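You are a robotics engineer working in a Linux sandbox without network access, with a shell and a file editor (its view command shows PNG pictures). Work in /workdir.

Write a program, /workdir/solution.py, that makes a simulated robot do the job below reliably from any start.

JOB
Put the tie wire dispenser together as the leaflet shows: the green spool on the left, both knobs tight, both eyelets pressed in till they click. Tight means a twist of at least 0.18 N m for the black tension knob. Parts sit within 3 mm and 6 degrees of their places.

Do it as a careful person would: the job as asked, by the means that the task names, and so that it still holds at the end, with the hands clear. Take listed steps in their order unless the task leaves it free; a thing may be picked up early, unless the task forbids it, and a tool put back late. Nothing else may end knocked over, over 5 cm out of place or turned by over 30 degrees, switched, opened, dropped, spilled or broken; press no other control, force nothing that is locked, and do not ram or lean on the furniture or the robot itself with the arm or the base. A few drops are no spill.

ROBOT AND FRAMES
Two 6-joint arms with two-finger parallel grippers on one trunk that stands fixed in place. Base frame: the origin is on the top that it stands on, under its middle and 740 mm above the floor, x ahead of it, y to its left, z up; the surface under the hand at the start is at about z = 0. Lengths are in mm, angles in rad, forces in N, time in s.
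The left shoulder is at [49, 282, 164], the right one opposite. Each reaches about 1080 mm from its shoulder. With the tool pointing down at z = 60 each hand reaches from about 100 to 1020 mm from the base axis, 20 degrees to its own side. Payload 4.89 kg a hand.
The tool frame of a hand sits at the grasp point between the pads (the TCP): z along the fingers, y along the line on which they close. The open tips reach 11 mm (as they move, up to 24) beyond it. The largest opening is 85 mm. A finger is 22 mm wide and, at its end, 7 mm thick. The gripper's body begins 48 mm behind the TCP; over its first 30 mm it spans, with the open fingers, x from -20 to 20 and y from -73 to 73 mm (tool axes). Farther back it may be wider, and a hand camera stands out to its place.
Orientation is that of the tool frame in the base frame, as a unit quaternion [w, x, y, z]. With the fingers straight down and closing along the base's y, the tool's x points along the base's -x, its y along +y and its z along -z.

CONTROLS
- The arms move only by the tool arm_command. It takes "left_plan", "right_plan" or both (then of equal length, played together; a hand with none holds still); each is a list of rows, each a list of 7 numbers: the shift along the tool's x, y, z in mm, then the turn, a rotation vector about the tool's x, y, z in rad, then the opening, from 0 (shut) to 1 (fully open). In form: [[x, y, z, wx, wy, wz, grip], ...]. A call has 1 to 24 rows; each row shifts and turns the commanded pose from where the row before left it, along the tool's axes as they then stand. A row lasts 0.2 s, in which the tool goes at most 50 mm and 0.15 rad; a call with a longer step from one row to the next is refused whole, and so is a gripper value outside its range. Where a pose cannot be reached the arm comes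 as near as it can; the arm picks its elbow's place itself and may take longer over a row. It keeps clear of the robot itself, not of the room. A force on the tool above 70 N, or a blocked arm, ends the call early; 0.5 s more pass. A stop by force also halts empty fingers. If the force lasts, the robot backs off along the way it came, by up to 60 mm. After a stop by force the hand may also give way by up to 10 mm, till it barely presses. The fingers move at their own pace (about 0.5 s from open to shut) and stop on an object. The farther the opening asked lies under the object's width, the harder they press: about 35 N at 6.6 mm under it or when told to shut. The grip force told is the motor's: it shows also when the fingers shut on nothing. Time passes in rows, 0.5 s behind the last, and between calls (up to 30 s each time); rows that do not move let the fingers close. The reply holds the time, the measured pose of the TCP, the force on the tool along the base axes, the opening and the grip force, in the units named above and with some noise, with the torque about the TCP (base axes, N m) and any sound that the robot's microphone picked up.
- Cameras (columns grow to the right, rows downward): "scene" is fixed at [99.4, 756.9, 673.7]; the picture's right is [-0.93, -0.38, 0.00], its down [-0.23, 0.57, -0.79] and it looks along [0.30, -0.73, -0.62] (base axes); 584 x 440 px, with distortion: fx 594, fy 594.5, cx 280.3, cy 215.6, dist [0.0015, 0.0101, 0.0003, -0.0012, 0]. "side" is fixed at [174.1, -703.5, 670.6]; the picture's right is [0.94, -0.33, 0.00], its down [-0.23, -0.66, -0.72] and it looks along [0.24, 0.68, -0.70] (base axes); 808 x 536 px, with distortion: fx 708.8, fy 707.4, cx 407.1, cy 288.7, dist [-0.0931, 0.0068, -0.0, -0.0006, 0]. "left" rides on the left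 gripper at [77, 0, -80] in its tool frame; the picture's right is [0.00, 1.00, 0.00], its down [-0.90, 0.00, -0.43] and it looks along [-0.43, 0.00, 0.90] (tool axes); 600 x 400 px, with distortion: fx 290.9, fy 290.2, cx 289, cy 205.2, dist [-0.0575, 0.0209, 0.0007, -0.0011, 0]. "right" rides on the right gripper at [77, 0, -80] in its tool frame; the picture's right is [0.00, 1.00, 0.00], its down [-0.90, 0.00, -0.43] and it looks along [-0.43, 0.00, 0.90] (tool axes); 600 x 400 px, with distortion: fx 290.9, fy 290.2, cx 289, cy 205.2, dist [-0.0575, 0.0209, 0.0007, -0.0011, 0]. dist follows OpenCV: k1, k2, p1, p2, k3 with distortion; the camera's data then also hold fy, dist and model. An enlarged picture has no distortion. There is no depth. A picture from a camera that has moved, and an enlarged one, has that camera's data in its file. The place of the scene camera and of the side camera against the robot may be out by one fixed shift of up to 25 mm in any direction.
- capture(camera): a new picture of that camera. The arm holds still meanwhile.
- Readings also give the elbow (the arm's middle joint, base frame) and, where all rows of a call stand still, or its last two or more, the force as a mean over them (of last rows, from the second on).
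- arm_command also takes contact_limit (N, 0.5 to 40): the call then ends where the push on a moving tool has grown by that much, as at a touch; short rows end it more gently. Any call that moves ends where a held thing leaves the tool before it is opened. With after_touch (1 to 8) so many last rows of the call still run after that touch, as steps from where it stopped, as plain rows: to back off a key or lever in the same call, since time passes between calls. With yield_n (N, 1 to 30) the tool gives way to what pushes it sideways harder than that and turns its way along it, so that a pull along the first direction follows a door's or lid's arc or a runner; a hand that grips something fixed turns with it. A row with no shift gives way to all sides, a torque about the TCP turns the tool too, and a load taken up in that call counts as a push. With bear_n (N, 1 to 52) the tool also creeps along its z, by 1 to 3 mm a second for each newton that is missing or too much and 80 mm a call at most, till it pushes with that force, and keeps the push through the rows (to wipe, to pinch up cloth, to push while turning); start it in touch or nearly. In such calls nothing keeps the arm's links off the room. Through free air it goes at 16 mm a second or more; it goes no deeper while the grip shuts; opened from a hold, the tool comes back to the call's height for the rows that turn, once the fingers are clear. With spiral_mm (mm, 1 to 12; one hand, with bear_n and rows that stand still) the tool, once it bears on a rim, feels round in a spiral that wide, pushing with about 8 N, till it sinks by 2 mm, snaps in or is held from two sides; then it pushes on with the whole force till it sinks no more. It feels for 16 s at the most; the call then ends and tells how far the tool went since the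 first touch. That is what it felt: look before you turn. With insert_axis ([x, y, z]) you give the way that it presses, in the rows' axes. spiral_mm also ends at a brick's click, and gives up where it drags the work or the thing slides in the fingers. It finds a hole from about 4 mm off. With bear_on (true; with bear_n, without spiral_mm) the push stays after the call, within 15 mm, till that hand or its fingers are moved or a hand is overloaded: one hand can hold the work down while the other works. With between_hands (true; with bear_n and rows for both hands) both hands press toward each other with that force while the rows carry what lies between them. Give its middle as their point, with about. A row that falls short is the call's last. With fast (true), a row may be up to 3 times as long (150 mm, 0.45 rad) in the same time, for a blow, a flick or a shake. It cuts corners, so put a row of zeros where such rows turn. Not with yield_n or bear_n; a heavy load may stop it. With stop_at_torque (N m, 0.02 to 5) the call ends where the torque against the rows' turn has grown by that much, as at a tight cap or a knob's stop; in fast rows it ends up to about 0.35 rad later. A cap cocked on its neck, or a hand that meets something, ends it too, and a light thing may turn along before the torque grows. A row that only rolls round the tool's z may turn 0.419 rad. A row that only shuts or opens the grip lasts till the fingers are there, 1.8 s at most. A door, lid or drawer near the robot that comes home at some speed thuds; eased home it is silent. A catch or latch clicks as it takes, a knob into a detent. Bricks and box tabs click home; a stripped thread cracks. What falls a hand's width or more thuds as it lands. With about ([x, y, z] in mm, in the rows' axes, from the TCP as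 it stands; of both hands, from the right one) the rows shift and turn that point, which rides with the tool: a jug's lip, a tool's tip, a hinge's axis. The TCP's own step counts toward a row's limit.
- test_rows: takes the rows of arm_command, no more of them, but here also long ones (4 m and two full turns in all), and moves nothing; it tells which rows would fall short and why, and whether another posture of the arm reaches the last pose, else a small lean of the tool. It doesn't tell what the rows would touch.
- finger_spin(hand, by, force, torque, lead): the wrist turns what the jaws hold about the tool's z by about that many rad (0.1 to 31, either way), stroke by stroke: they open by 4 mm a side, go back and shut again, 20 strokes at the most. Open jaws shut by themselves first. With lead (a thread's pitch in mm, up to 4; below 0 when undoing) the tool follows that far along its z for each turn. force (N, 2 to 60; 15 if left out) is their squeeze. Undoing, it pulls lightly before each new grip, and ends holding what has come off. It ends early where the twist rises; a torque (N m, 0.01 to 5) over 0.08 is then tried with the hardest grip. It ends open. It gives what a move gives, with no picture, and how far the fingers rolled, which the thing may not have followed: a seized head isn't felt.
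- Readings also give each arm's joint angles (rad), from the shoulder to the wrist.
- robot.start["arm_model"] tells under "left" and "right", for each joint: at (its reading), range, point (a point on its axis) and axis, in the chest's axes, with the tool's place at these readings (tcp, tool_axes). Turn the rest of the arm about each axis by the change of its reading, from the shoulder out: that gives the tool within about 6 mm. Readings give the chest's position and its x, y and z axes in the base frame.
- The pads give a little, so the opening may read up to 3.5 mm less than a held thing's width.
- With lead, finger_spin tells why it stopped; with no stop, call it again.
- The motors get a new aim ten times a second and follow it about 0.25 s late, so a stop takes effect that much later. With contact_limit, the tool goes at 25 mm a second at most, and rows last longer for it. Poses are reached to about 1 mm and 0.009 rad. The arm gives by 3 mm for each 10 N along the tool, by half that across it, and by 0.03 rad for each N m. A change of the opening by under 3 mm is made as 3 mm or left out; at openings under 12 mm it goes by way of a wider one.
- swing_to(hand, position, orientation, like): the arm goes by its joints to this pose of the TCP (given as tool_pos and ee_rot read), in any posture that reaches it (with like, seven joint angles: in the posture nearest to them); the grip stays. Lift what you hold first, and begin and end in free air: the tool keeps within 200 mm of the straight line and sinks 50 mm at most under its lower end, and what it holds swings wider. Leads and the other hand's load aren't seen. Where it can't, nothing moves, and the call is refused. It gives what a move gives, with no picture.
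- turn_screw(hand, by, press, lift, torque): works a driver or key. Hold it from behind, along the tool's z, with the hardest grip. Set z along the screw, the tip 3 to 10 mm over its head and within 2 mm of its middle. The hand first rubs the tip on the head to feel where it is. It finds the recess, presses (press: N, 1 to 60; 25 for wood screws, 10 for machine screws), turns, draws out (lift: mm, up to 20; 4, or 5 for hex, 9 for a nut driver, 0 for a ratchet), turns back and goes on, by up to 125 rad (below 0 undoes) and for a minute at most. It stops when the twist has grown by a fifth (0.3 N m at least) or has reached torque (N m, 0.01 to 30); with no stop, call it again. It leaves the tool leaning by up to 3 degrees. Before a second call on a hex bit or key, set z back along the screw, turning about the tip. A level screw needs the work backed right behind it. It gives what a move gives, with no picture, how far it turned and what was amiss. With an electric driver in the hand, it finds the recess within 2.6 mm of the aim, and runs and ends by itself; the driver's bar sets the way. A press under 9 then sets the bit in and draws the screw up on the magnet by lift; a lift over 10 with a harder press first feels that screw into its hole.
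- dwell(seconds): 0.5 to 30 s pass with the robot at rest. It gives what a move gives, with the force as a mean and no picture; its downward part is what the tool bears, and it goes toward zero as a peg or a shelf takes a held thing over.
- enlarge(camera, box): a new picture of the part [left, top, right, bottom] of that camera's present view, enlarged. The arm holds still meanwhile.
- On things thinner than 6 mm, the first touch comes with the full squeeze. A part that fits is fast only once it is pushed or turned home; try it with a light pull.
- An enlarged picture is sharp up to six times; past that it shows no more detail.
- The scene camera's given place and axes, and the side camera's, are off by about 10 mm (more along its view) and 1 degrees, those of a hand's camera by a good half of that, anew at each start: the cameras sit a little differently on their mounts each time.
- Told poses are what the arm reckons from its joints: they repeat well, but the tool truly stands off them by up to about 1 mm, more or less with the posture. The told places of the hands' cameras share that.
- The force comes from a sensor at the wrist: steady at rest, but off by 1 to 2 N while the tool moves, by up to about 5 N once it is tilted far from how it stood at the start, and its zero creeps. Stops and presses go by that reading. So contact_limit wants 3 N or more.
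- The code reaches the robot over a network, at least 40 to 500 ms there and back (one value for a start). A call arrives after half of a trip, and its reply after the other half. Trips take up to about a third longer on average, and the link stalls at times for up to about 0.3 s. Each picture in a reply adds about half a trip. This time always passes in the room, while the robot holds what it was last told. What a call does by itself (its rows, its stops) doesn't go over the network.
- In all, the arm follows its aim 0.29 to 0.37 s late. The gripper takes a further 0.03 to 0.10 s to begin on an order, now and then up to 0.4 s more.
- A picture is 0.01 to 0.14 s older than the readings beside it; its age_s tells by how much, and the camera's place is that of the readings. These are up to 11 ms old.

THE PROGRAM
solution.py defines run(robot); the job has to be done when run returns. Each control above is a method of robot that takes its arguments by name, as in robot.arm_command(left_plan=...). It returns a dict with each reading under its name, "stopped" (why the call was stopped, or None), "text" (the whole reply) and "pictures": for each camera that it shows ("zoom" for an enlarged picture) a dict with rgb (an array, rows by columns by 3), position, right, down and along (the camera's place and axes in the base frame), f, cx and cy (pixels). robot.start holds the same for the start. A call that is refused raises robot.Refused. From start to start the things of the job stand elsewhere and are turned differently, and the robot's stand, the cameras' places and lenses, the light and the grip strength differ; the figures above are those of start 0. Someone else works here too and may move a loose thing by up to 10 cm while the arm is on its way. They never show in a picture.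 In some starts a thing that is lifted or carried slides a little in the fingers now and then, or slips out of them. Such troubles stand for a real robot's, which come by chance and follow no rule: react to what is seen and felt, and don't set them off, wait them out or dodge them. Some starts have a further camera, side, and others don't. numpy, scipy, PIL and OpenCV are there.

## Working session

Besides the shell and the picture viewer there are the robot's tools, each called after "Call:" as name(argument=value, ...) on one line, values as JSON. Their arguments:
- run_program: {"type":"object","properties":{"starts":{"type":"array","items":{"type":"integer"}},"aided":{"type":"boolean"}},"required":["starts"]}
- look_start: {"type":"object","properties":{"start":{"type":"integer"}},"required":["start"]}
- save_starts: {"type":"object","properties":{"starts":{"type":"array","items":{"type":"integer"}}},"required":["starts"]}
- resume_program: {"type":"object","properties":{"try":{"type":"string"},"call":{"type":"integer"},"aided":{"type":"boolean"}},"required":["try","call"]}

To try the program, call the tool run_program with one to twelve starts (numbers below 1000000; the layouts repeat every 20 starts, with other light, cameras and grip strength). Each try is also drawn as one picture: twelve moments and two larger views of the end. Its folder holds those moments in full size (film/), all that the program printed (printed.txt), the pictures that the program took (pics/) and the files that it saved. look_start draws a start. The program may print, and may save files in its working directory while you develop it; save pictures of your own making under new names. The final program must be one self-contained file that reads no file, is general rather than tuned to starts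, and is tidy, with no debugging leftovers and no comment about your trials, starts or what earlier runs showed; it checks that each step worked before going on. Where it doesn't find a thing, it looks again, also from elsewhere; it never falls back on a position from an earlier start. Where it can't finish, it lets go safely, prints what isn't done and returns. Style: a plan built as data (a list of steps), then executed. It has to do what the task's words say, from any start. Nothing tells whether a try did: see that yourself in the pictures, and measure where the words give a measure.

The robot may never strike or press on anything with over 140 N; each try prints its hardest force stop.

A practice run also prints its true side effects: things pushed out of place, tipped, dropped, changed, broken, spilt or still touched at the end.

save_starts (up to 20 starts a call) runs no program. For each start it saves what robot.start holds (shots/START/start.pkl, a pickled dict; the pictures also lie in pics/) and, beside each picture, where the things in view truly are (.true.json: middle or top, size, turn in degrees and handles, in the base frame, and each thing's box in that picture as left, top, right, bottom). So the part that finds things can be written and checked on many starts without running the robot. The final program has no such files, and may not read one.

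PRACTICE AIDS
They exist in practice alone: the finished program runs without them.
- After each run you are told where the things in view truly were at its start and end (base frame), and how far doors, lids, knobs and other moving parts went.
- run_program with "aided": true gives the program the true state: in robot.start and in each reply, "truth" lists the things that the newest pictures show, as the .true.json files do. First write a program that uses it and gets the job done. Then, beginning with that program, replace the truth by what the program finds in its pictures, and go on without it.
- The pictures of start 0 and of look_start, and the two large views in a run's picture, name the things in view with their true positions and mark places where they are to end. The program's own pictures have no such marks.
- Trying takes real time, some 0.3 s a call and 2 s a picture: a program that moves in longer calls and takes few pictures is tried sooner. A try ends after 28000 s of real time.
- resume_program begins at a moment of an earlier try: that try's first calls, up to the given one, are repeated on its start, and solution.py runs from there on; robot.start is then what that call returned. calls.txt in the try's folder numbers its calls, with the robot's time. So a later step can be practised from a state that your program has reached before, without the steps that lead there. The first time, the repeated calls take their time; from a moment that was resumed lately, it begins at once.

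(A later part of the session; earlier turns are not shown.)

```bash
cd /workdir && ls src dev && wc -l src/*.py && cat mk.sh && cat src/60_job.py
```

```text
dev:
b1.py
b2.py
b3.py
b4.py
b5.py
base.py
c1.py
c2.py
c3.py
c4.py
c5.py
c6.py
c7.py
c8.py
c9.py
cal.pkl
cal.py
cal0.pkl
cal1.pkl
cal2.py
clean_v1.py
clean_v2.py
e1.py
e2.py
e3.py
e4.py
e5.py
e6.py
e7.py
ed.py
fits.pkl
h1.py
hook.py
k1.py
ld.py
lg.sh
lib0.py
lim.py
m.py
mont.py
p1.py
p10.py
p11.py
p12.py
p2.py
p3.py
p4.py
p5.py
p6.py
p7.py
p8.py
p9.py
pz.py
q1.py
q2.py
q3.py
q4.py
q5.py
q6.py
q7.py
r1.py
r2.py
r3.py
r4.py
reach.pkl
reachF.pkl
rz.py
show.py
t.py
tq.py
v0.py
w1.py
z1.py
z2.py
z3.py
z4.py
z5.py

src:
00_head.py
10_geometry.py
20_parts.py
30_vision.py
35_finding.py
40_arm.py
45_planning.py
50_robot.py
55_bench.py
60_job.py
70_plan.py
    12 src/00_head.py
   143 src/10_geometry.py
   137 src/20_parts.py
   211 src/30_vision.py
   265 src/35_finding.py
   142 src/40_arm.py
   279 src/45_planning.py
   186 src/50_robot.py
   201 src/55_bench.py
   378 src/60_job.py
    63 src/70_plan.py
  2017 total
#!/bin/sh
cd /workdir; cat src/*.py "$@" > solution.py; python -c "import solution" && wc -l solution.py


# ---------------------------------------------------------------------------
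# Handling the parts
# ---------------------------------------------------------------------------
THREAD_PITCH = 1.25
WOUND_BACK, STROKE = -2.8, 5.6      # the wrist's roll before a stroke, and the length of one
FREE_STROKES = 5                    # that a started knob takes before it may begin to bear
BEARING, ENOUGH, TIGHT = 0.11, 0.22, 0.32   # N m: where it begins to bear, the least that counts, and the aim


@dataclass(frozen=True, eq=False)
class Seat:
    """A part's place in the foot's frame, and how the part goes in."""
    kind: Kind
    pose: Pose
    entry: float            # how high over it the part comes free
    drop: float = 0.0       # how high over it the part may be let go
    proud: float = 2.5      # how high over it the part may stand, till a later step brings it home
    guide: Thing = Thing(FOOT, Pose())      # what it is aimed by

    def has(self, part, foot):
        """Whether the part is on this seat."""
        pose = foot.pose.inverse() @ part.pose
        offset = pose.p - self.pose.p
        square = abs(pose.R[1, 1]) > 0.995 or self.kind is not BRIDGE
        return norm(offset[:2]) < 2.8 and -2.5 < offset[2] < self.proud and pose.z[2] > 0.985 and square


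class Fitter(Bench):
    """Fetches the parts and fits them."""

    def __init__(self, robot):
        super().__init__(robot)
        self.last_hand = self.hands[1]
        self.pending = None     # a seat that a part is on its way to, but hasn't been seen on

    # ----- where a part may go

    def seat_goal(self, seat):
        poses = [pose for pose in same_placements(part_at(seat.kind, self.foot.pose @ seat.pose)) if pose.z[2] > 0]
        return Goal(poses, seat.entry, seat.drop, roll=WOUND_BACK if seat.kind is KNOB else None)

    def free_spots(self, side, without=None):
        """Points on the bare board, the roomiest and handiest for that side first."""
        spots = self.board.pose.world([(x, y, 0) for x in range(-100, 101, 20) for y in range(-380, 381, 20)])
        room = np.min([thing.distance(spots + 25 * UP) for thing in self.things(self.hands[0], without)
                       if thing not in (self.board, self.table)], axis=0)
        bumps = Thing(Shape(boxes=BOARD.boxes[1:].reshape(-1, 6)), self.board.pose).distance(spots)
        cost = 0.003 * norm(spots[:, :2] - [370, side * 220]) - np.minimum(room, 95) / 30 - np.minimum(bumps, 45) / 12
        cost += 10 * (norm(np.abs(spots[:, :2]) - np.abs(SHOULDER[:2])) < 290)
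        return spots[np.argsort(cost)]

    def staging_goal(self, part, tilts, drop):
        """A goal on the board for a part that is to be gripped anew, with its axis tilted by one of these angles."""
        spot, poses = self.free_spots(np.sign(part.pose.p[1]), part)[0], []
        for axes in (rot(Y_AXIS * tilt) for tilt in tilts):
            middle = spot - UP * np.min(part.shape.points @ axes[2])
            poses += [Pose(middle, rot(UP * yaw) @ axes) for yaw in YAWS]
        return Goal(poses, 0, drop)

    def as_held(self, hand):
        """A goal on the board for the held part, tilted as it is now."""
        part, spot = hand.bodies()[2], self.free_spots(hand.arm.side)[0]
        middle = spot + UP * (part.pose.p[2] - part.points[:, 2].min())
        return Goal([Pose(middle, rot(UP * yaw) @ part.pose.R) for yaw in YAWS], 0, 12)

    def plan_fetch(self, part, seat, goal, usual):
        """The best way to take the part toward its goal, if need be by way of another grip."""
        standing = self.staging_goal(part, [0], 1.5)
        lying = {tilt: self.staging_goal(part, [tilt, -tilt], 12) for tilt in np.radians([75, 90, 105, 120])}

        def goals_for(grip):
            tilt = abs(grip.tilt)
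            if part.kind is BRIDGE:
                return [(goal, 2 * tilt)] if grip.face == "top" else [(OTHER_HAND, 3 if grip.face == "side" else 6)]
            goals = [(ELSEWHERE, 14)]
            if tilt <= (MAX_LEAN if seat.drop > 2 else 0):
                goals.append((goal, 0.4 * (tilt > 0) + 1.5 * tilt ** 2))
            if tilt < MAX_LEAN:
                goals.append((standing, 3 + 2 * tilt ** 2 + 4 * (tilt == 0)))
            elif part.pose.z[2] < -0.3:
                goals += [(spot, 6 + 2 * (tilt - end) ** 2 + 12 * (end - 1.5) ** 2)
                          for end, spot in lying.items() if tilt - end < MAX_LEAN]
            return goals

        spaces = {hand: (self.space(hand, part, alone=True), 0 if hand is usual else 1.5) for hand in self.hands}
        pick = plan_pick(spaces, part, goals_for)
        if pick is None:
            self.loose.append(self.loose.pop(self.loose.index(part)))
            self.barred.clear()
            raise Mishap(f"there is no room to grip the {part.kind.name}")
        return pick

    # ----- fetching

    def fetch(self, seat):
        """Gets a part for the seat into a hand, held so that it can be fitted; gives that hand."""
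        goal = self.seat_goal(seat)
        for _ in range(4):
            if not any(part.kind is seat.kind for part in self.loose):
                self.search([seat.kind])
            part = next((part for part in self.loose if part.kind is seat.kind), None)
            if part is None:
                raise Mishap(f"no {seat.kind.name} is to be seen")
            usual = self.hands[int(part.pose.p[1] < 0)]
            part = self.inspect(usual, part)
            pick = replanning(self.pick_up, part, seat, goal, usual)
            hand = pick.hand
            if pick.goal is goal:
                return hand
            if pick.goal is OTHER_HAND:
                return self.pass_bridge(hand)
            self.set_down(hand, self.as_held(hand) if pick.goal is ELSEWHERE else pick.goal)
        raise Mishap(f"the {seat.kind.name} can't be had in a fit grip")

    def pick_up(self, part, seat, goal, usual):
        pick = self.plan_fetch(part, seat, goal, usual)
        hand = self.last_hand = pick.hand
        self.park(self.other(hand))
        self.grasp(hand, pick.part, pick.grip, pick.opening, part)
        self.loose.remove(part)
        hand.lift(25)
        return pick

    def grasp(self, hand, part, grip, opening, known_as=None):
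        """Comes near, takes a last look, and closes the fingers on the part."""
        kind, tool = part.kind, grip.tool(part.pose)
        self.travel(hand, tool.shifted(-tool.z * APPROACH), opening, [tool])
        view = self.look(hand, part.pose.p, 2.2 * kind.shape.radius + 20, known_as)
        if kind is BRIDGE:
            depth, axes = (30, np.eye(3)) if known_as else (0, tool.R)
            seen = refit(part, view, 12, (0, 0, depth, FIXED, FIXED, 0), axes, np.linspace(-0.12, 0.12, 13))
        else:
            seen = refit(part, view, 6, (0, 0, 30, FIXED, FIXED, FIXED))
        if view.match(seen) < 0.45:
            raise Mishap(f"the {kind.name} has been moved")
        tool = grip.tool(seen.pose)
        hand.move(tool.shifted(-tool.z * (14 + kind.height)))
        short = hand.touch(tool)
        if short > 2.5 or not hand.take(kind, grip):
            hand.open_to(opening)
            hand.move(tool.shifted(-tool.z * APPROACH))
            self.barred.append((hand, tool))
            raise Mishap(f"the fingers missed the {kind.name}")

    def set_down(self, hand, goal):
        """Puts the held part down at the goal on the board, and notes it there."""
        spaces = [self.space(each, alone=True) for each in self.hands]
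        handy = [pose for pose in goal.poses if any(lies_open(space, part_at(hand.kind, pose)) for space in spaces)]
        if plan_placing(self.space(hand), hand.grip, replace(goal, poses=handy)):
            goal = replace(goal, poses=handy)
        placing = replanning(self.hover, hand, goal)
        with suppress(Mishap):
            self.measure_load(hand)
        hand.touch(hand.grip.tool(placing.pose).shifted(-UP * 8), 5)
        self.loose.insert(0, hand.bodies()[2])
        self.let_go(hand, 40)

    def let_go(self, hand, rise):
        hand.open_to(hand.width + 12)
        hand.rise(rise)

    def pass_bridge(self, giver):
        """Passes the bridge from hand to hand till one has it from the top; gives that hand."""
        while giver.grip.face != "top":
            taker, taking = self.other(giver), passing_grip(giver.grip)
            meeting = taking and plan_passing(self.space(giver, alone=True), self.space(taker, alone=True),
                                              giver.grip, taking)
            if not meeting:
                raise Mishap("the hands can't meet over the bridge")
            self.travel(giver, giver.grip.tool(meeting.pose))
            self.measure_load(giver)
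            self.grasp(taker, giver.bodies()[2], taking, taking.width + 18)
            giver.open_to(giver.width + 12)
            for hand in (giver, taker):
                hand.move(hand.aim.shifted(-hand.aim.z * (APPROACH + 20)))
            self.park(giver)
            giver = self.last_hand = taker
        return giver

    # ----- bringing a part to its seat

    def measure_load(self, hand):
        """Sees how the part sits in the fingers; gives the angle by which that differs from what was thought."""
        held = hand.bodies()[2]
        view = self.look(hand, held.pose.p, 2.2 * held.shape.radius + 14)
        seen = fit_held(held, view)
        if seen is None:
            raise Mishap(f"the {hand.kind.name} can't be made out in the fingers")
        before, hand.grip = hand.grip, replace(hand.grip, held=view.tool.inverse() @ seen.pose)
        return before.held.gap(hand.grip.held)[1]

    def hover(self, hand, goal):
        """Carries the held part over the goal, a little to the side so as not to hide it; gives the placing."""
        space = self.space(hand)
        placing = plan_placing(space, hand.grip, goal)
        if placing is None:
            raise Mishap(f"there is no room to put the {hand.kind.name} down so held")
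        tool = hand.grip.tool(placing.pose)
        if hand.kind is BRIDGE:
            aside = self.foot.pose.R @ [-90, 0, 30]
        else:
            aside = unit(np.cross(tool.R[:, 1], UP))
            aside *= -np.sign(aside @ tool.R[:, 0]) * (hand.kind.width / 2 + 10)
        shares = (1, 0.6, 0) if goal.entry else (0,)
        poses = [tool.shifted(aside * share + UP * (goal.entry + rise)) for share in shares for rise in (16, 30, 45)]
        self.travel(hand, max(poses, key=lambda pose: min(space.slack(pose, hand.width, hand.load), 6)))
        return placing

    def carry(self, hand, goal):
        """Carries the held part over the goal and measures it there, till it sits as planned for; gives the placing."""
        for _ in range(3):
            placing = replanning(self.hover, hand, goal)
            if self.measure_load(hand) < 0.12:
                break
        return placing

    def measure_dispenser(self, hand, seat):
        """The foot's frame, as the thing that takes this seat's part shows it from where the hand is."""
        expected = seat.guide.moved(hand.foot.pose @ seat.guide.pose)
        middle = hand.foot.pose.world((seat.pose.p + seat.guide.pose.p) / 2)
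        span = 260 if seat.kind is BRIDGE else min(170, 5 * expected.shape.radius)
        view = self.look(hand, middle, span, screens=hand.bodies()[2:])
        view.screens = [screen for screen in view.screens if screen.distance(expected.points).max() > 2]
        seen = refit(expected, view, 6, (0, 0, 10, FIXED, FIXED, 0))
        if view.match(seen) < 0.27:
            raise Mishap("the dispenser can't be made out")
        if view.match(seen) > 0.55 and seen.shape is FOOT:
            hand.foot = seen
        return seen.pose @ seat.guide.pose.inverse()

    def put_in(self, hand, seat):
        """Lowers the held part into its seat, as far as it goes freely or may be dropped from."""
        goal, hand.clicked = self.seat_goal(seat), False
        for attempt in range(3):
            placing = self.carry(hand, goal)
            frame = self.measure_dispenser(hand, seat)
            tool = hand.grip.tool(frame @ self.foot.pose.inverse() @ placing.pose)
            above = tool.shifted(UP * (seat.entry + 4))
            hand.move(above.shifted(UP * max(hand.pose.p[2] - above.p[2], 0)))
            hand.move(above)
            highest = tool.p[2] + seat.drop + seat.proud
            hand.touch(tool.shifted(UP * (placing.drop or -2)), 8 if seat.kind.shape is SPOOL else 5.5)
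            if attempt and hand.pose.p[2] > highest:
                hand.command([hand.row()] * 2, bear_n=9, spiral_mm=3, insert_axis=list(map(float, -UP @ tool.R)))
            if hand.pose.p[2] <= highest:
                return
            hand.lift(above.p[2] + 10 - hand.pose.p[2])
        raise Mishap(f"the {seat.kind.name} doesn't go in")

    def start_thread(self, hand):
        """Turns a knob that rests on its stud, and makes sure by a light pull that the thread has taken."""
        idle = hand.reading("ft_force") * [1, 1, 0]
        while hand.roll < STROKE + WOUND_BACK - 1:
            turn = min(1.6, STROKE + WOUND_BACK - hand.roll)
            if hand.command([hand.ease(idle)] + [hand.row(turn=-UP @ hand.aim.R * turn / 4)] * 4, bear_n=4.5):
                raise Mishap("the knob can't be turned")
        hand.command([hand.ease(idle), hand.row(UP @ hand.aim.R * 3.5)] + [hand.row()] * 3)
        if hand.reading("ft_force")[2] > -2.5:
            hand.lift(20)
            raise Mishap("the knob's thread hasn't taken")
        hand.command([hand.row(-UP @ hand.aim.R * 2)])

    def find_seated(self, hand, seat):
        """The seat's part as a look shows it; it is a mishap if it doesn't sit right."""
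        expected = part_at(seat.kind, hand.foot.pose @ seat.pose.shifted(UP * (seat.proud - 2.5) / 2))
        view = self.look(hand, expected.pose.p, 2.2 * seat.kind.shape.radius + 30)
        view.screens = [screen for screen in view.screens if norm(screen.pose.p - expected.pose.p) > 5]
        seen = refit(expected, view, 6, (2, 2, 0, FIXED, FIXED, 0))
        if view.match(seen) < 0.45 or not seat.has(seen, hand.foot):
            raise Mishap(f"the {seat.kind.name} doesn't seem to sit right")
        return seen

    def stand_over(self, seat):
        """Brings an open hand upright over a filled seat; gives it, and the tool's pose with the TCP at the seat."""
        hand = self.last_hand
        self.park(self.other(hand))
        tool = Pose(hand.foot.pose.world(seat.pose.p), downward())
        tool = tool @ Pose(R=rot(UP * (hand.roll - hand.arm.joints(tool)[5])))
        self.travel(hand, tool.shifted(UP * 75), seat.kind.width + 12)
        return hand, Pose([*self.find_seated(hand, seat).pose.p[:2], tool.p[2]], tool.R)

    def wind_back(self, hand, point):
        """Opens the fingers round a knob at the point and rolls the wrist back; gives the twist read at rest."""
        hand.opening, turn = KNOB.width + 12, WOUND_BACK - hand.roll
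        count = int(abs(turn) / ROW_ROLL) + 1
        hand.command([hand.row(), hand.row(hand.aim.local(point))]
                     + [hand.row(turn=UP * turn / count)] * count + [hand.row()] * 2)
        return hand.reading("ft_torque")[2]

    def draw_tight(self, hand, point):
        """Turns a knob that bears by small steps, with the hardest grip; tells whether two twists show it tight."""
        idle, twists = self.wind_back(hand, point), [0]
        hand.open_to(0)
        for _ in range(20):
            hand.command([hand.row(turn=UP * 0.06)] + [hand.row()] * 2)
            twists.append(hand.reading("ft_torque")[2] - idle)
            confirmed = sorted(twists)[-2]
            if confirmed >= TIGHT or twists[-1] > 1.4 * TIGHT:
                break
        return confirmed >= ENOUGH

    # ----- the actions of the plan

    def place(self, seat):
        """Fetches a part and puts it on its seat, unless it has got there already."""
        if seat not in self.filled:
            hand, self.pending = self.fetch(seat), seat
            self.put_in(hand, seat)
            if seat.kind is KNOB:
                self.start_thread(hand)
            self.let_go(hand, seat.entry + 45)
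            self.find_seated(hand, seat)
            self.pending = None
            self.filled.append(seat)

    def tighten(self, seat):
        """Runs a started knob down, stroke by stroke, and draws it tight."""
        hand, tool = self.stand_over(seat)
        tool = tool.shifted(UP * (tip(KNOB.width) - 2.5))
        hand.move(tool.shifted(UP * 22))
        if hand.touch(tool) > 3:
            raise Mishap("the fingers don't pass the knob")
        for stroke in range(12):
            rate = 0.4 if stroke < FREE_STROKES else 0.14
            self.wind_back(hand, tool.p)
            hand.opening = KNOB.width - 5
            rows = [hand.row(UP * rate * THREAD_PITCH / (2 * np.pi), UP * rate)] * min(int(STROKE / rate), MAX_ROWS - 1)
            bears = hand.command([hand.row()] + rows, stop_at_torque=BEARING)
            if abs(hand.width - KNOB.width) > 3:
                raise Mishap("the fingers don't find the knob")
            if bears and self.draw_tight(hand, tool.p):
                return self.let_go(hand, 45)
        raise Mishap("the knob doesn't get tight")

    def press_home(self, seat):
        """Presses an eyelet with the shut fingertips till it clicks."""
        hand, tool = self.stand_over(seat)
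        hand.open_to(0)
        tool = tool.shifted(UP * (EYELET.height / 2 + tip(0)))
        for force in (24, 32, 40):
            hand.move(tool.shifted(UP * 6))
            if hand.touch(tool.shifted(-UP * 3), 4) > 7.5:
                raise Mishap("the eyelet stands too high to be pressed")
            hand.command([hand.row()] * 8, bear_n=force)
            hand.move(tool.shifted(UP * 10), 5)
            if hand.clicked:
                return hand.move(tool.shifted(UP * 50))
        raise Mishap("the eyelet doesn't click")

    def clear_hands(self):
        """Takes both hands up and away, each to its own side."""
        self.overlook(0)

    # ----- after a mishap

    def recover(self):
        """Draws both hands back, lays down what they still hold, and sees whether a part let go is on its seat."""
        for hand in self.hands:
            if not hand.holds():
                hand.open_to(hand.width + 10 if hand.width > 3 else 0)
            elif self.pending:
                hand.lift(self.pending.entry + 10)
            climb = self.space(hand).climb(hand.aim, 200, hand.width, hand.load)
            hand.follow(climb or straight(hand.aim, hand.aim.shifted(UP * 30), 15))
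        for hand in self.hands:
            if hand.grip:
                self.park(self.other(hand))
                self.set_down(hand, self.as_held(hand))
                self.pending = None
        if self.pending:
            seat, hand, self.pending = self.pending, self.last_hand, None
            self.loose.insert(0, part_at(seat.kind, hand.foot.pose @ seat.pose.shifted(UP * seat.entry / 3)))
            with suppress(Mishap):
                if seat.has(self.inspect(hand, self.loose[0]), hand.foot):
                    del self.loose[0]
                    self.filled.append(seat)
```

```bash
cd /workdir && cat src/50_robot.py src/55_bench.py
```

```text
# ---------------------------------------------------------------------------
# A hand: moving, gripping and taking pictures
# ---------------------------------------------------------------------------
MAX_ROWS = 24
GIVE = np.array([0.15, 0.15, 0.3])      # mm by which the arm gives to a newton, along the tool's axes


class Mishap(Exception):
    """Something didn't go as planned, and the step has to be taken up afresh."""


class NoWay(Mishap):
    """The arm can't get to a pose that was planned."""


class Hand:
    """One arm with its gripper and its camera."""

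    def __init__(self, robot, name, readings):
        self.robot, self.name, self.readings = robot, name, readings
        self.arm = Arm(1 if name == "left" else -1)
        self.lens = robot.start["pictures"][name]
        self.opening = MAX_OPENING      # as last asked for
        self.kind = self.grip = None    # of the part that it holds
        self.mount, self.wood = Pose(), (0, 0, 0)
        self.foot = None                # as this hand's camera has it
        self.clicked = False            # since it began to put in its last part
        self.aside = Pose([370, self.arm.side * 560, 400], downward())
        self.bias = np.zeros(3)         # of the pictures' told places against the readings
        self.equations = np.eye(4, 5) * [0.2, 0.2, 0.2, 0.03, 0]     # for that bias and the camera's setback
        self.aim = self.pose            # the commanded pose, as reckoned from the rows
        self.agreed = 1                 # calls on end whose readings bore that reckoning out

    def reading(self, name):
        return np.array(self.readings[f"{self.name}_{name}"], float)

    @property
    def pose(self):
        axes = Rotation.from_quat(np.roll(self.reading("ee_rot"), -1)).as_matrix()
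        return Pose(self.reading("tool_pos") + self.bias, axes)

    @property
    def width(self):
        return float(np.clip(self.reading("grip_width"), 0, MAX_OPENING))

    @property
    def load(self):
        return self.grip and part_at(self.kind, self.grip.held)

    @property
    def roll(self):
        return -self.arm.side * self.reading("joint angles")[-1]

    def bodies(self):
        return hand_at(self.pose, self.width, self.load)

    def balls(self):
        return self.arm.chain([*np.delete(self.reading("joint angles"), 2)[:5], self.roll])[1]

    def holds(self):
        """Whether the fingers are pressing on something as wide as the part they were to take."""
        return bool(self.grip and -4 < self.width - self.grip.width < 2.5 and self.reading("grip_force") > 5)

    def row(self, shift=(0, 0, 0), turn=(0, 0, 0)):
        return [*map(float, shift), *map(float, turn), float(self.opening / MAX_OPENING)]

    def rows(self, poses):
        return [self.row(a.local(b.p), rotvec(a.R.T @ b.R)) for a, b in zip([self.aim] + poses, poses)]

    def command(self, rows, **options):
        """Plays the rows and tells whether they were stopped; a part that slips out is a mishap."""
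        reply = self.robot.arm_command(**{f"{self.name}_plan": rows}, **options)
        self.readings.update(reply)
        self.clicked |= any(sound in str(reply.get("heard")) for sound in ("snap", "click"))
        way, pose = [self.aim], self.pose
        for row in rows:
            start = way[-1]
            way += [start @ Pose(np.multiply(row[:3], share), rot(np.multiply(row[3:6], share)))
                    for share in np.arange(1, 11) / 10]
        self.aim = way[-1]
        if "line" in (reply["stopped"] or ""):
            self.aim = min(way, key=lambda aim: np.dot(aim.gap(pose), (1, LEVER)))
        elif reply["stopped"] or "spiral_mm" in options:
            self.aim = pose
        elif "bear_n" in options:
            self.aim = self.aim @ Pose(UP * (self.aim.local(pose.p)[2] + GIVE[2] * options["bear_n"]))
        if self.grip and not self.holds():
            raise Mishap(f"the {self.kind.name} is no longer in the {self.name} hand")
        return bool(reply["stopped"])

    def follow(self, path, **options):
        """Goes through the poses, one a row. Tells whether a stop that was asked for came; any other is a mishap."""
        while path:
            lead_in = straight(self.aim, path[0], 49, 0.148)
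            if len(lead_in) > 2:
                raise Mishap(f"the {self.name} arm fell short")
            count = MAX_ROWS - len(lead_in) + 1
            if self.command(self.rows(lead_in + path[1:count]), **options):
                if not options:
                    raise Mishap(f"the {self.name} arm was stopped: {self.readings['stopped']}")
                return True
            if not options:
                astray = np.any(np.greater(self.aim.gap(self.pose), (1.6, 0.02)))
                self.agreed = 1 if astray else self.agreed + 1
                self.aim = self.aim.toward(self.pose, max(1 / self.agreed, 0.25))
            path = path[count:]
        return False

    def reaches(self, path):
        """Whether the robot holds that it can follow the path."""
        every = len(path) // (MAX_ROWS - 2) + 1
        reply = self.robot.test_rows(**{f"{self.name}_plan": self.rows(path[every - 1:-1:every] + path[-1:])})
        return "fall short" not in reply["text"]

    def move(self, goal, step=20.0):
        """Goes straight to the goal, and makes sure that it is there."""
        for _ in range(3):
            self.follow(straight(self.aim, goal, step))
            if self.agreed > 1:
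                return
        if norm(self.pose.p - goal.p) > 4:
            raise Mishap(f"the {self.name} arm can't get to its place")

    def rise(self, height, step=20.0):
        self.follow(straight(self.aim, self.aim.shifted(UP * height), step) + [self.aim.shifted(UP * height)])

    def lift(self, height):
        """Raises what it holds, gently; what turns out to be fast to something is let go."""
        if self.touch(self.aim.shifted(UP * height), 12 if self.kind.shape is SPOOL else 6.5) > 4:
            self.open_to(self.width + 12)
            raise Mishap(f"the {self.kind.name} is caught on something")

    def ease(self, idle):
        """A row that gives way to the sideways force that has come on since the idle reading."""
        return self.row((self.reading("ft_force") - idle) @ self.aim.R * GIVE * [1, 1, 0])

    def touch(self, goal, force=6.0):
        """Feels its way straight to the goal; gives the distance by which a touch left it short."""
        self.follow(straight(self.aim, goal, 4.5), contact_limit=force)
        return norm(self.pose.p - goal.p)

    def open_to(self, opening):
        self.grip, self.opening = None, min(opening, MAX_OPENING)
        self.command([self.row()])

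    def take(self, kind, grip):
        """Shuts the fingers on a part; tells whether they have it."""
        self.open_to(grip.width - 10 if grip.width > 24 else 0)
        self.kind, self.grip = kind, grip
        if not self.holds():
            self.grip = None
        return bool(self.grip)

    def picture(self, point=None, span=0.0):
        """An enlarged picture that takes in span mm around the point, or all that the camera sees."""
        size = np.array(self.lens["rgb"].shape[1::-1])
        middle, half = size / 2, size / 2
        if point is not None:
            seen = (self.pose @ CAMERA @ self.mount).local(point)
            ray = seen[:2] / max(seen[2], 1)
            ray *= 1 + self.lens.get("dist", [0])[0] * min(ray @ ray, 1)
            half = half * np.clip(self.lens["f"] * span / max(seen[2], 1) / size[1], 1 / 6, 1)
            middle = np.clip(ray * self.lens["f"] + [self.lens["cx"], self.lens["cy"]], half, size - half)
        box = [int(round(x)) for x in (*(middle - half), *(middle + half))]
        self.readings.update(self.robot.enlarge(camera=self.name, box=box))
        return self.readings["pictures"]["zoom"]

    def view(self, point=None, span=0.0, screens=()):
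        view = View(self.picture(point, span), self.mount, self.wood)
        view.tool = self.tool_under(view.told)
        view.screens = [Thing(fingers(round(self.width)), view.tool), *screens]
        return view

    def tool_under(self, camera):
        """The tool's pose that goes with a camera's told place, and the readings brought in line with it.

        They have a bias along the base's axes, and the camera may sit set back along its line of sight.
        """
        tool = camera @ CAMERA.inverse()
        self.equations = np.vstack([self.equations,
                                    np.column_stack([np.eye(3), -camera.z, tool.p - self.reading("tool_pos")])])
        *bias, setback = np.linalg.lstsq(self.equations[:, :4], self.equations[:, 4], rcond=None)[0]
        self.bias, self.aim = np.array(bias), self.aim.shifted(bias - self.bias)
        return tool.shifted(camera.z * setback)


# ---------------------------------------------------------------------------
# The bench: what is known of it, getting about over it, and looking at it
# ---------------------------------------------------------------------------
# Places of a camera from the foot (ahead, out to its own side, up), with the tool's pitch.
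VIEWPOINTS = ((-60, 290, 520, 0.25), (-10, 150, 470, 0.3), (-130, 420, 450, 0.3), (60, 380, 490, 0.4))
# Yaw, pitch and distance of the looks at the foot by which a camera's mount is found.
CALIBRATION_LOOKS = ((0, 0.45, 340), (-1.3, 0, 250), (0, -0.25, 250), (1.3, 0, 250))
CLEAR_HEIGHT = 400.0


def replanning(action, *arguments):
    """Does the action; where it finds no way, that pose is barred and it plans anew."""
    for _ in range(8):
        with suppress(NoWay):
            return action(*arguments)
    return action(*arguments)


class Bench:
    """Both hands and the things around them."""

    def __init__(self, robot):
        readings = dict(robot.start)
        self.hands = [Hand(robot, name, readings) for name in ("left", "right")]
        self.table, self.mast = Thing(TABLE, Pose()), Thing(MAST, Pose())
        self.board = self.foot = None
        self.clutter = []       # the leaflet, and heaps of cloth
        self.loose = []         # parts that lie about
        self.filled = []        # seats that have their part
        self.doubted = []       # parts seen from afar that a close look didn't bear out
        self.barred = []        # hands and poses that the robot declined

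    def other(self, hand):
        return self.hands[hand is self.hands[0]]

    def mounted(self, foot):
        return [part_at(seat.kind, foot.pose @ seat.pose) for seat in self.filled]

    def things(self, hand, without=None):
        """All that is known to be on the bench, as this hand has it."""
        foot = hand.foot or self.foot
        dispenser = [Thing(WALL, self.board.pose), self.board, foot, *self.mounted(foot)] if foot else []
        loose = [part for part in self.loose if part is not without]
        return [self.table, self.mast] + self.clutter + dispenser + loose

    def space(self, hand, without=None, alone=False):
        """What the hand has to keep clear of; alone, if the other is taken to be parked."""
        other = self.other(hand)
        balls = other.arm.chain(other.arm.joints(other.aside))[1] if alone else other.balls()
        return Space(hand.arm, self.things(hand, without) + ([] if alone else other.bodies()),
                     balls, [pose for whose, pose in self.barred if whose is hand])

    def try_travel(self, hand, goal, opening, onward=()):
        """Goes to the goal if there is a clear way, and the arm can also go onward from there; tells whether it did."""
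        space, trip = self.space(hand), (hand.aim, goal, max(hand.width, opening or 0), hand.load)
        for route in itertools.chain(itertools.islice(space.routes(*trip), 0, 7, 3), space.detours(*trip)):
            if hand.reaches(route + list(onward)):
                hand.opening = opening or hand.opening
                hand.follow(route + [goal])
                return True
        return False

    def travel(self, hand, goal, opening=None, onward=()):
        """Goes to a planned pose; one that it can't get to is barred from further plans."""
        if not self.try_travel(hand, goal, opening, onward):
            self.barred.append((hand, [goal, *onward][-1]))
            raise NoWay(f"the {hand.name} hand has no clear way")

    def go_to(self, hand, pose):
        """Goes to one of the fixed places."""
        away = np.any(np.greater(hand.pose.gap(pose), (10, 0.1)))
        if away and not self.try_travel(hand, pose, None if hand.grip else MAX_OPENING):
            raise Mishap(f"the {hand.name} hand has no clear way")

    def park(self, hand):
        self.go_to(hand, hand.aside)

    def overlook(self, index):
        """Brings each hand to a viewpoint over its own half of the bench."""
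        ahead, aside, height, pitch = VIEWPOINTS[index]
        x, y, _ = self.board.pose.p if self.board else (350, 0, 0)
        for hand in sorted(self.hands, key=lambda hand: hand.arm.side * hand.pose.p[1]):
            self.go_to(hand, aimed(np.array([x + ahead, y + hand.arm.side * aside, height]), 0, downward(0, pitch)))

    def look(self, hand, point, span, without=None, screens=()):
        """A view of that span around the point, with whatever may stand in its way."""
        sight = line(hand.pose.world(CAMERA.p), point, 20)[0]
        things = [thing for thing in self.things(hand, without) if thing not in (self.board, self.table)]
        things += [self.board.moved(self.board.pose.shifted(-3 * UP)), *self.other(hand).bodies()[:2], *screens]
        return hand.view(point, span, [thing for thing in things if thing.distance(sight, span).min() < span])

    def survey(self):
        """Finds the foot, sets each camera by it, and finds the leaflet, other clutter and the parts."""
        for hand in self.hands:
            hand.wood = (0, 0, 0)
            hand.rise(max(CLEAR_HEIGHT - hand.pose.p[2], 0), 40)
        self.sight_foot()
        self.board = Thing(BOARD, self.foot.pose)
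        self.clutter = [find_leaflet([], self.board)]
        for hand in self.hands:
            self.set_camera(hand)
        self.foot = self.hands[0].foot.moved(self.hands[0].foot.pose.toward(self.hands[1].foot.pose, 0.5))
        self.board = Thing(BOARD, Pose([*self.foot.pose.p[:2], BOARD_TOP], self.foot.pose.R))
        self.overlook(0)
        wide = [hand.view() for hand in self.hands]
        for hand, view in zip(self.hands, wide):
            hand.wood = wood_tone(view, self.board)
            view.tones -= hand.wood
        self.clutter = [find_leaflet(wide, self.board)]
        self.clutter += [heap for view in wide for heap in find_heaps(view, self.foot)]
        self.search(KINDS)

    def sight_foot(self):
        for index in range(len(VIEWPOINTS)):
            self.overlook(index)
            for hand in self.hands:
                self.foot = find_foot(hand.view())
                if self.foot:
                    return
        raise Mishap("the dispenser's foot is nowhere to be seen")

    def set_camera(self, hand):
        """Finds how the camera sits on its mount, and the foot's exact place, from several sides."""
        self.park(self.other(hand))
        middle, views = self.foot.pose.world([0, 0, 26]), []
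        for yaw, pitch, distance in CALIBRATION_LOOKS:
            self.go_to(hand, aimed(middle, distance, downward(hand.arm.side * yaw, pitch)))
            views.append(hand.view(middle, 210))
        foot, mount = calibrate(self.foot, views)
        if min(view.match(foot) for view in views) < 0.45:
            raise Mishap(f"the {hand.name} camera doesn't make out the foot")
        hand.foot, hand.mount = foot, mount

    def missing(self, kind):
        return kind.count - sum(x.kind is kind for x in self.loose + self.filled + [h for h in self.hands if h.grip])

    def search(self, kinds):
        """Looks from one viewpoint after another till all parts of these kinds are accounted for."""
        for index in range(len(VIEWPOINTS)):
            if not any(self.missing(kind) for kind in kinds):
                return
            self.overlook(index)
            tiles = [(hand, hand.view([self.board.pose.p[0] + ahead, hand.pose.p[1], 0], 400 + 30 * index))
                     for hand in self.hands for ahead in (-130, 110)]
            for kind in kinds:
                self.follow_leads(kind, tiles, index)

    def follow_leads(self, kind, tiles, failures):
        """Enlarges the likeliest signs of a kind of part, and notes the parts that they turn out to be."""
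        leads = []
        for hand, tile in tiles if self.missing(kind) else ():
            fixtures = [self.foot, self.mast, Thing(ARM_BASES, Pose()), *self.clutter, *tile.screens]
            found = bar_leads(tile, [self.board, self.foot]) if kind is BRIDGE else round_leads(kind, tile, self.board)
            for merit, lead in found:
                unlikely = any(thing.hides(lead.pose.p[None], tile.camera.p, 8)[0] for thing in fixtures)
                leads.append((merit * (0.3 if unlikely else 1), 0.2 * unlikely, hand, tile, lead))
        tried, tries = [], self.missing(kind) + 3 + 2 * failures
        least = {KNOB: 0.76, EYELET: 0.76, BRIDGE: 0.62}.get(kind, 0.68) - 0.05 * failures
        for _, doubt, hand, tile, lead in sorted(leads, key=lambda entry: -entry[0]):
            if not self.missing(kind) or len(tried) == tries:
                return
            known = self.loose + self.mounted(self.foot)
            if (any(norm(lead.pose.p - spot) < 0.6 * kind.width for spot in tried)
                    or any(part.hides(lead.pose.p[None], tile.camera.p, 2)[0] for part in known)):
                continue
            tried.append(lead.pose.p)
            view = self.look(hand, lead.pose.p, 3 * kind.shape.radius + 20)
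            part = recognise(attitudes(lead, view), [view], 0.8 * kind.shape.radius)
            if part and -15 < part.pose.p[2] < 130 and all(norm(part.pose.p - x.pose.p) > 9 for x in known):
                doubt += 0.1 * sum(x.kind is kind and x.distance(part.points).max() < 15 for x in self.doubted)
                if view.match(part) > least + doubt:
                    self.loose.append(part)

    def look_closely(self, hand, target, known_as, earlier):
        """A view of the target from close by, and from another side than in the earlier views."""
        radius = target.shape.radius
        tool = plan_look(self.space(hand, known_as), hand.pose, target, 195 + radius, earlier)
        if tool is None:
            raise Mishap(f"the {hand.name} hand can't get a close look")
        self.travel(hand, tool, MAX_OPENING)
        return self.look(hand, target.pose.p, 2.2 * radius + 36, known_as)

    def inspect(self, hand, part):
        """Looks at a loose part from close by and from several sides; gives it as it truly lies."""
        self.park(self.other(hand))
        kind, views, lead = part.kind, [], part
        for _ in range(3):
            views.append(replanning(self.look_closely, hand, lead, part, views))
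            found = recognise(attitudes(lead, views[-1]), views[-2:], 30)
            lead = found or lead
            if found and len(views) > 1:
                found = come_to_rest(found, [self.table, self.board, hand.foot], views[-1].camera.p)
                self.loose[self.loose.index(part)] = found
                return found
            if lead is part and len(views) > 1:
                break
        self.loose.remove(part)
        self.doubted.append(part)
        raise Mishap(f"the {kind.name} isn't where it was seen")
```

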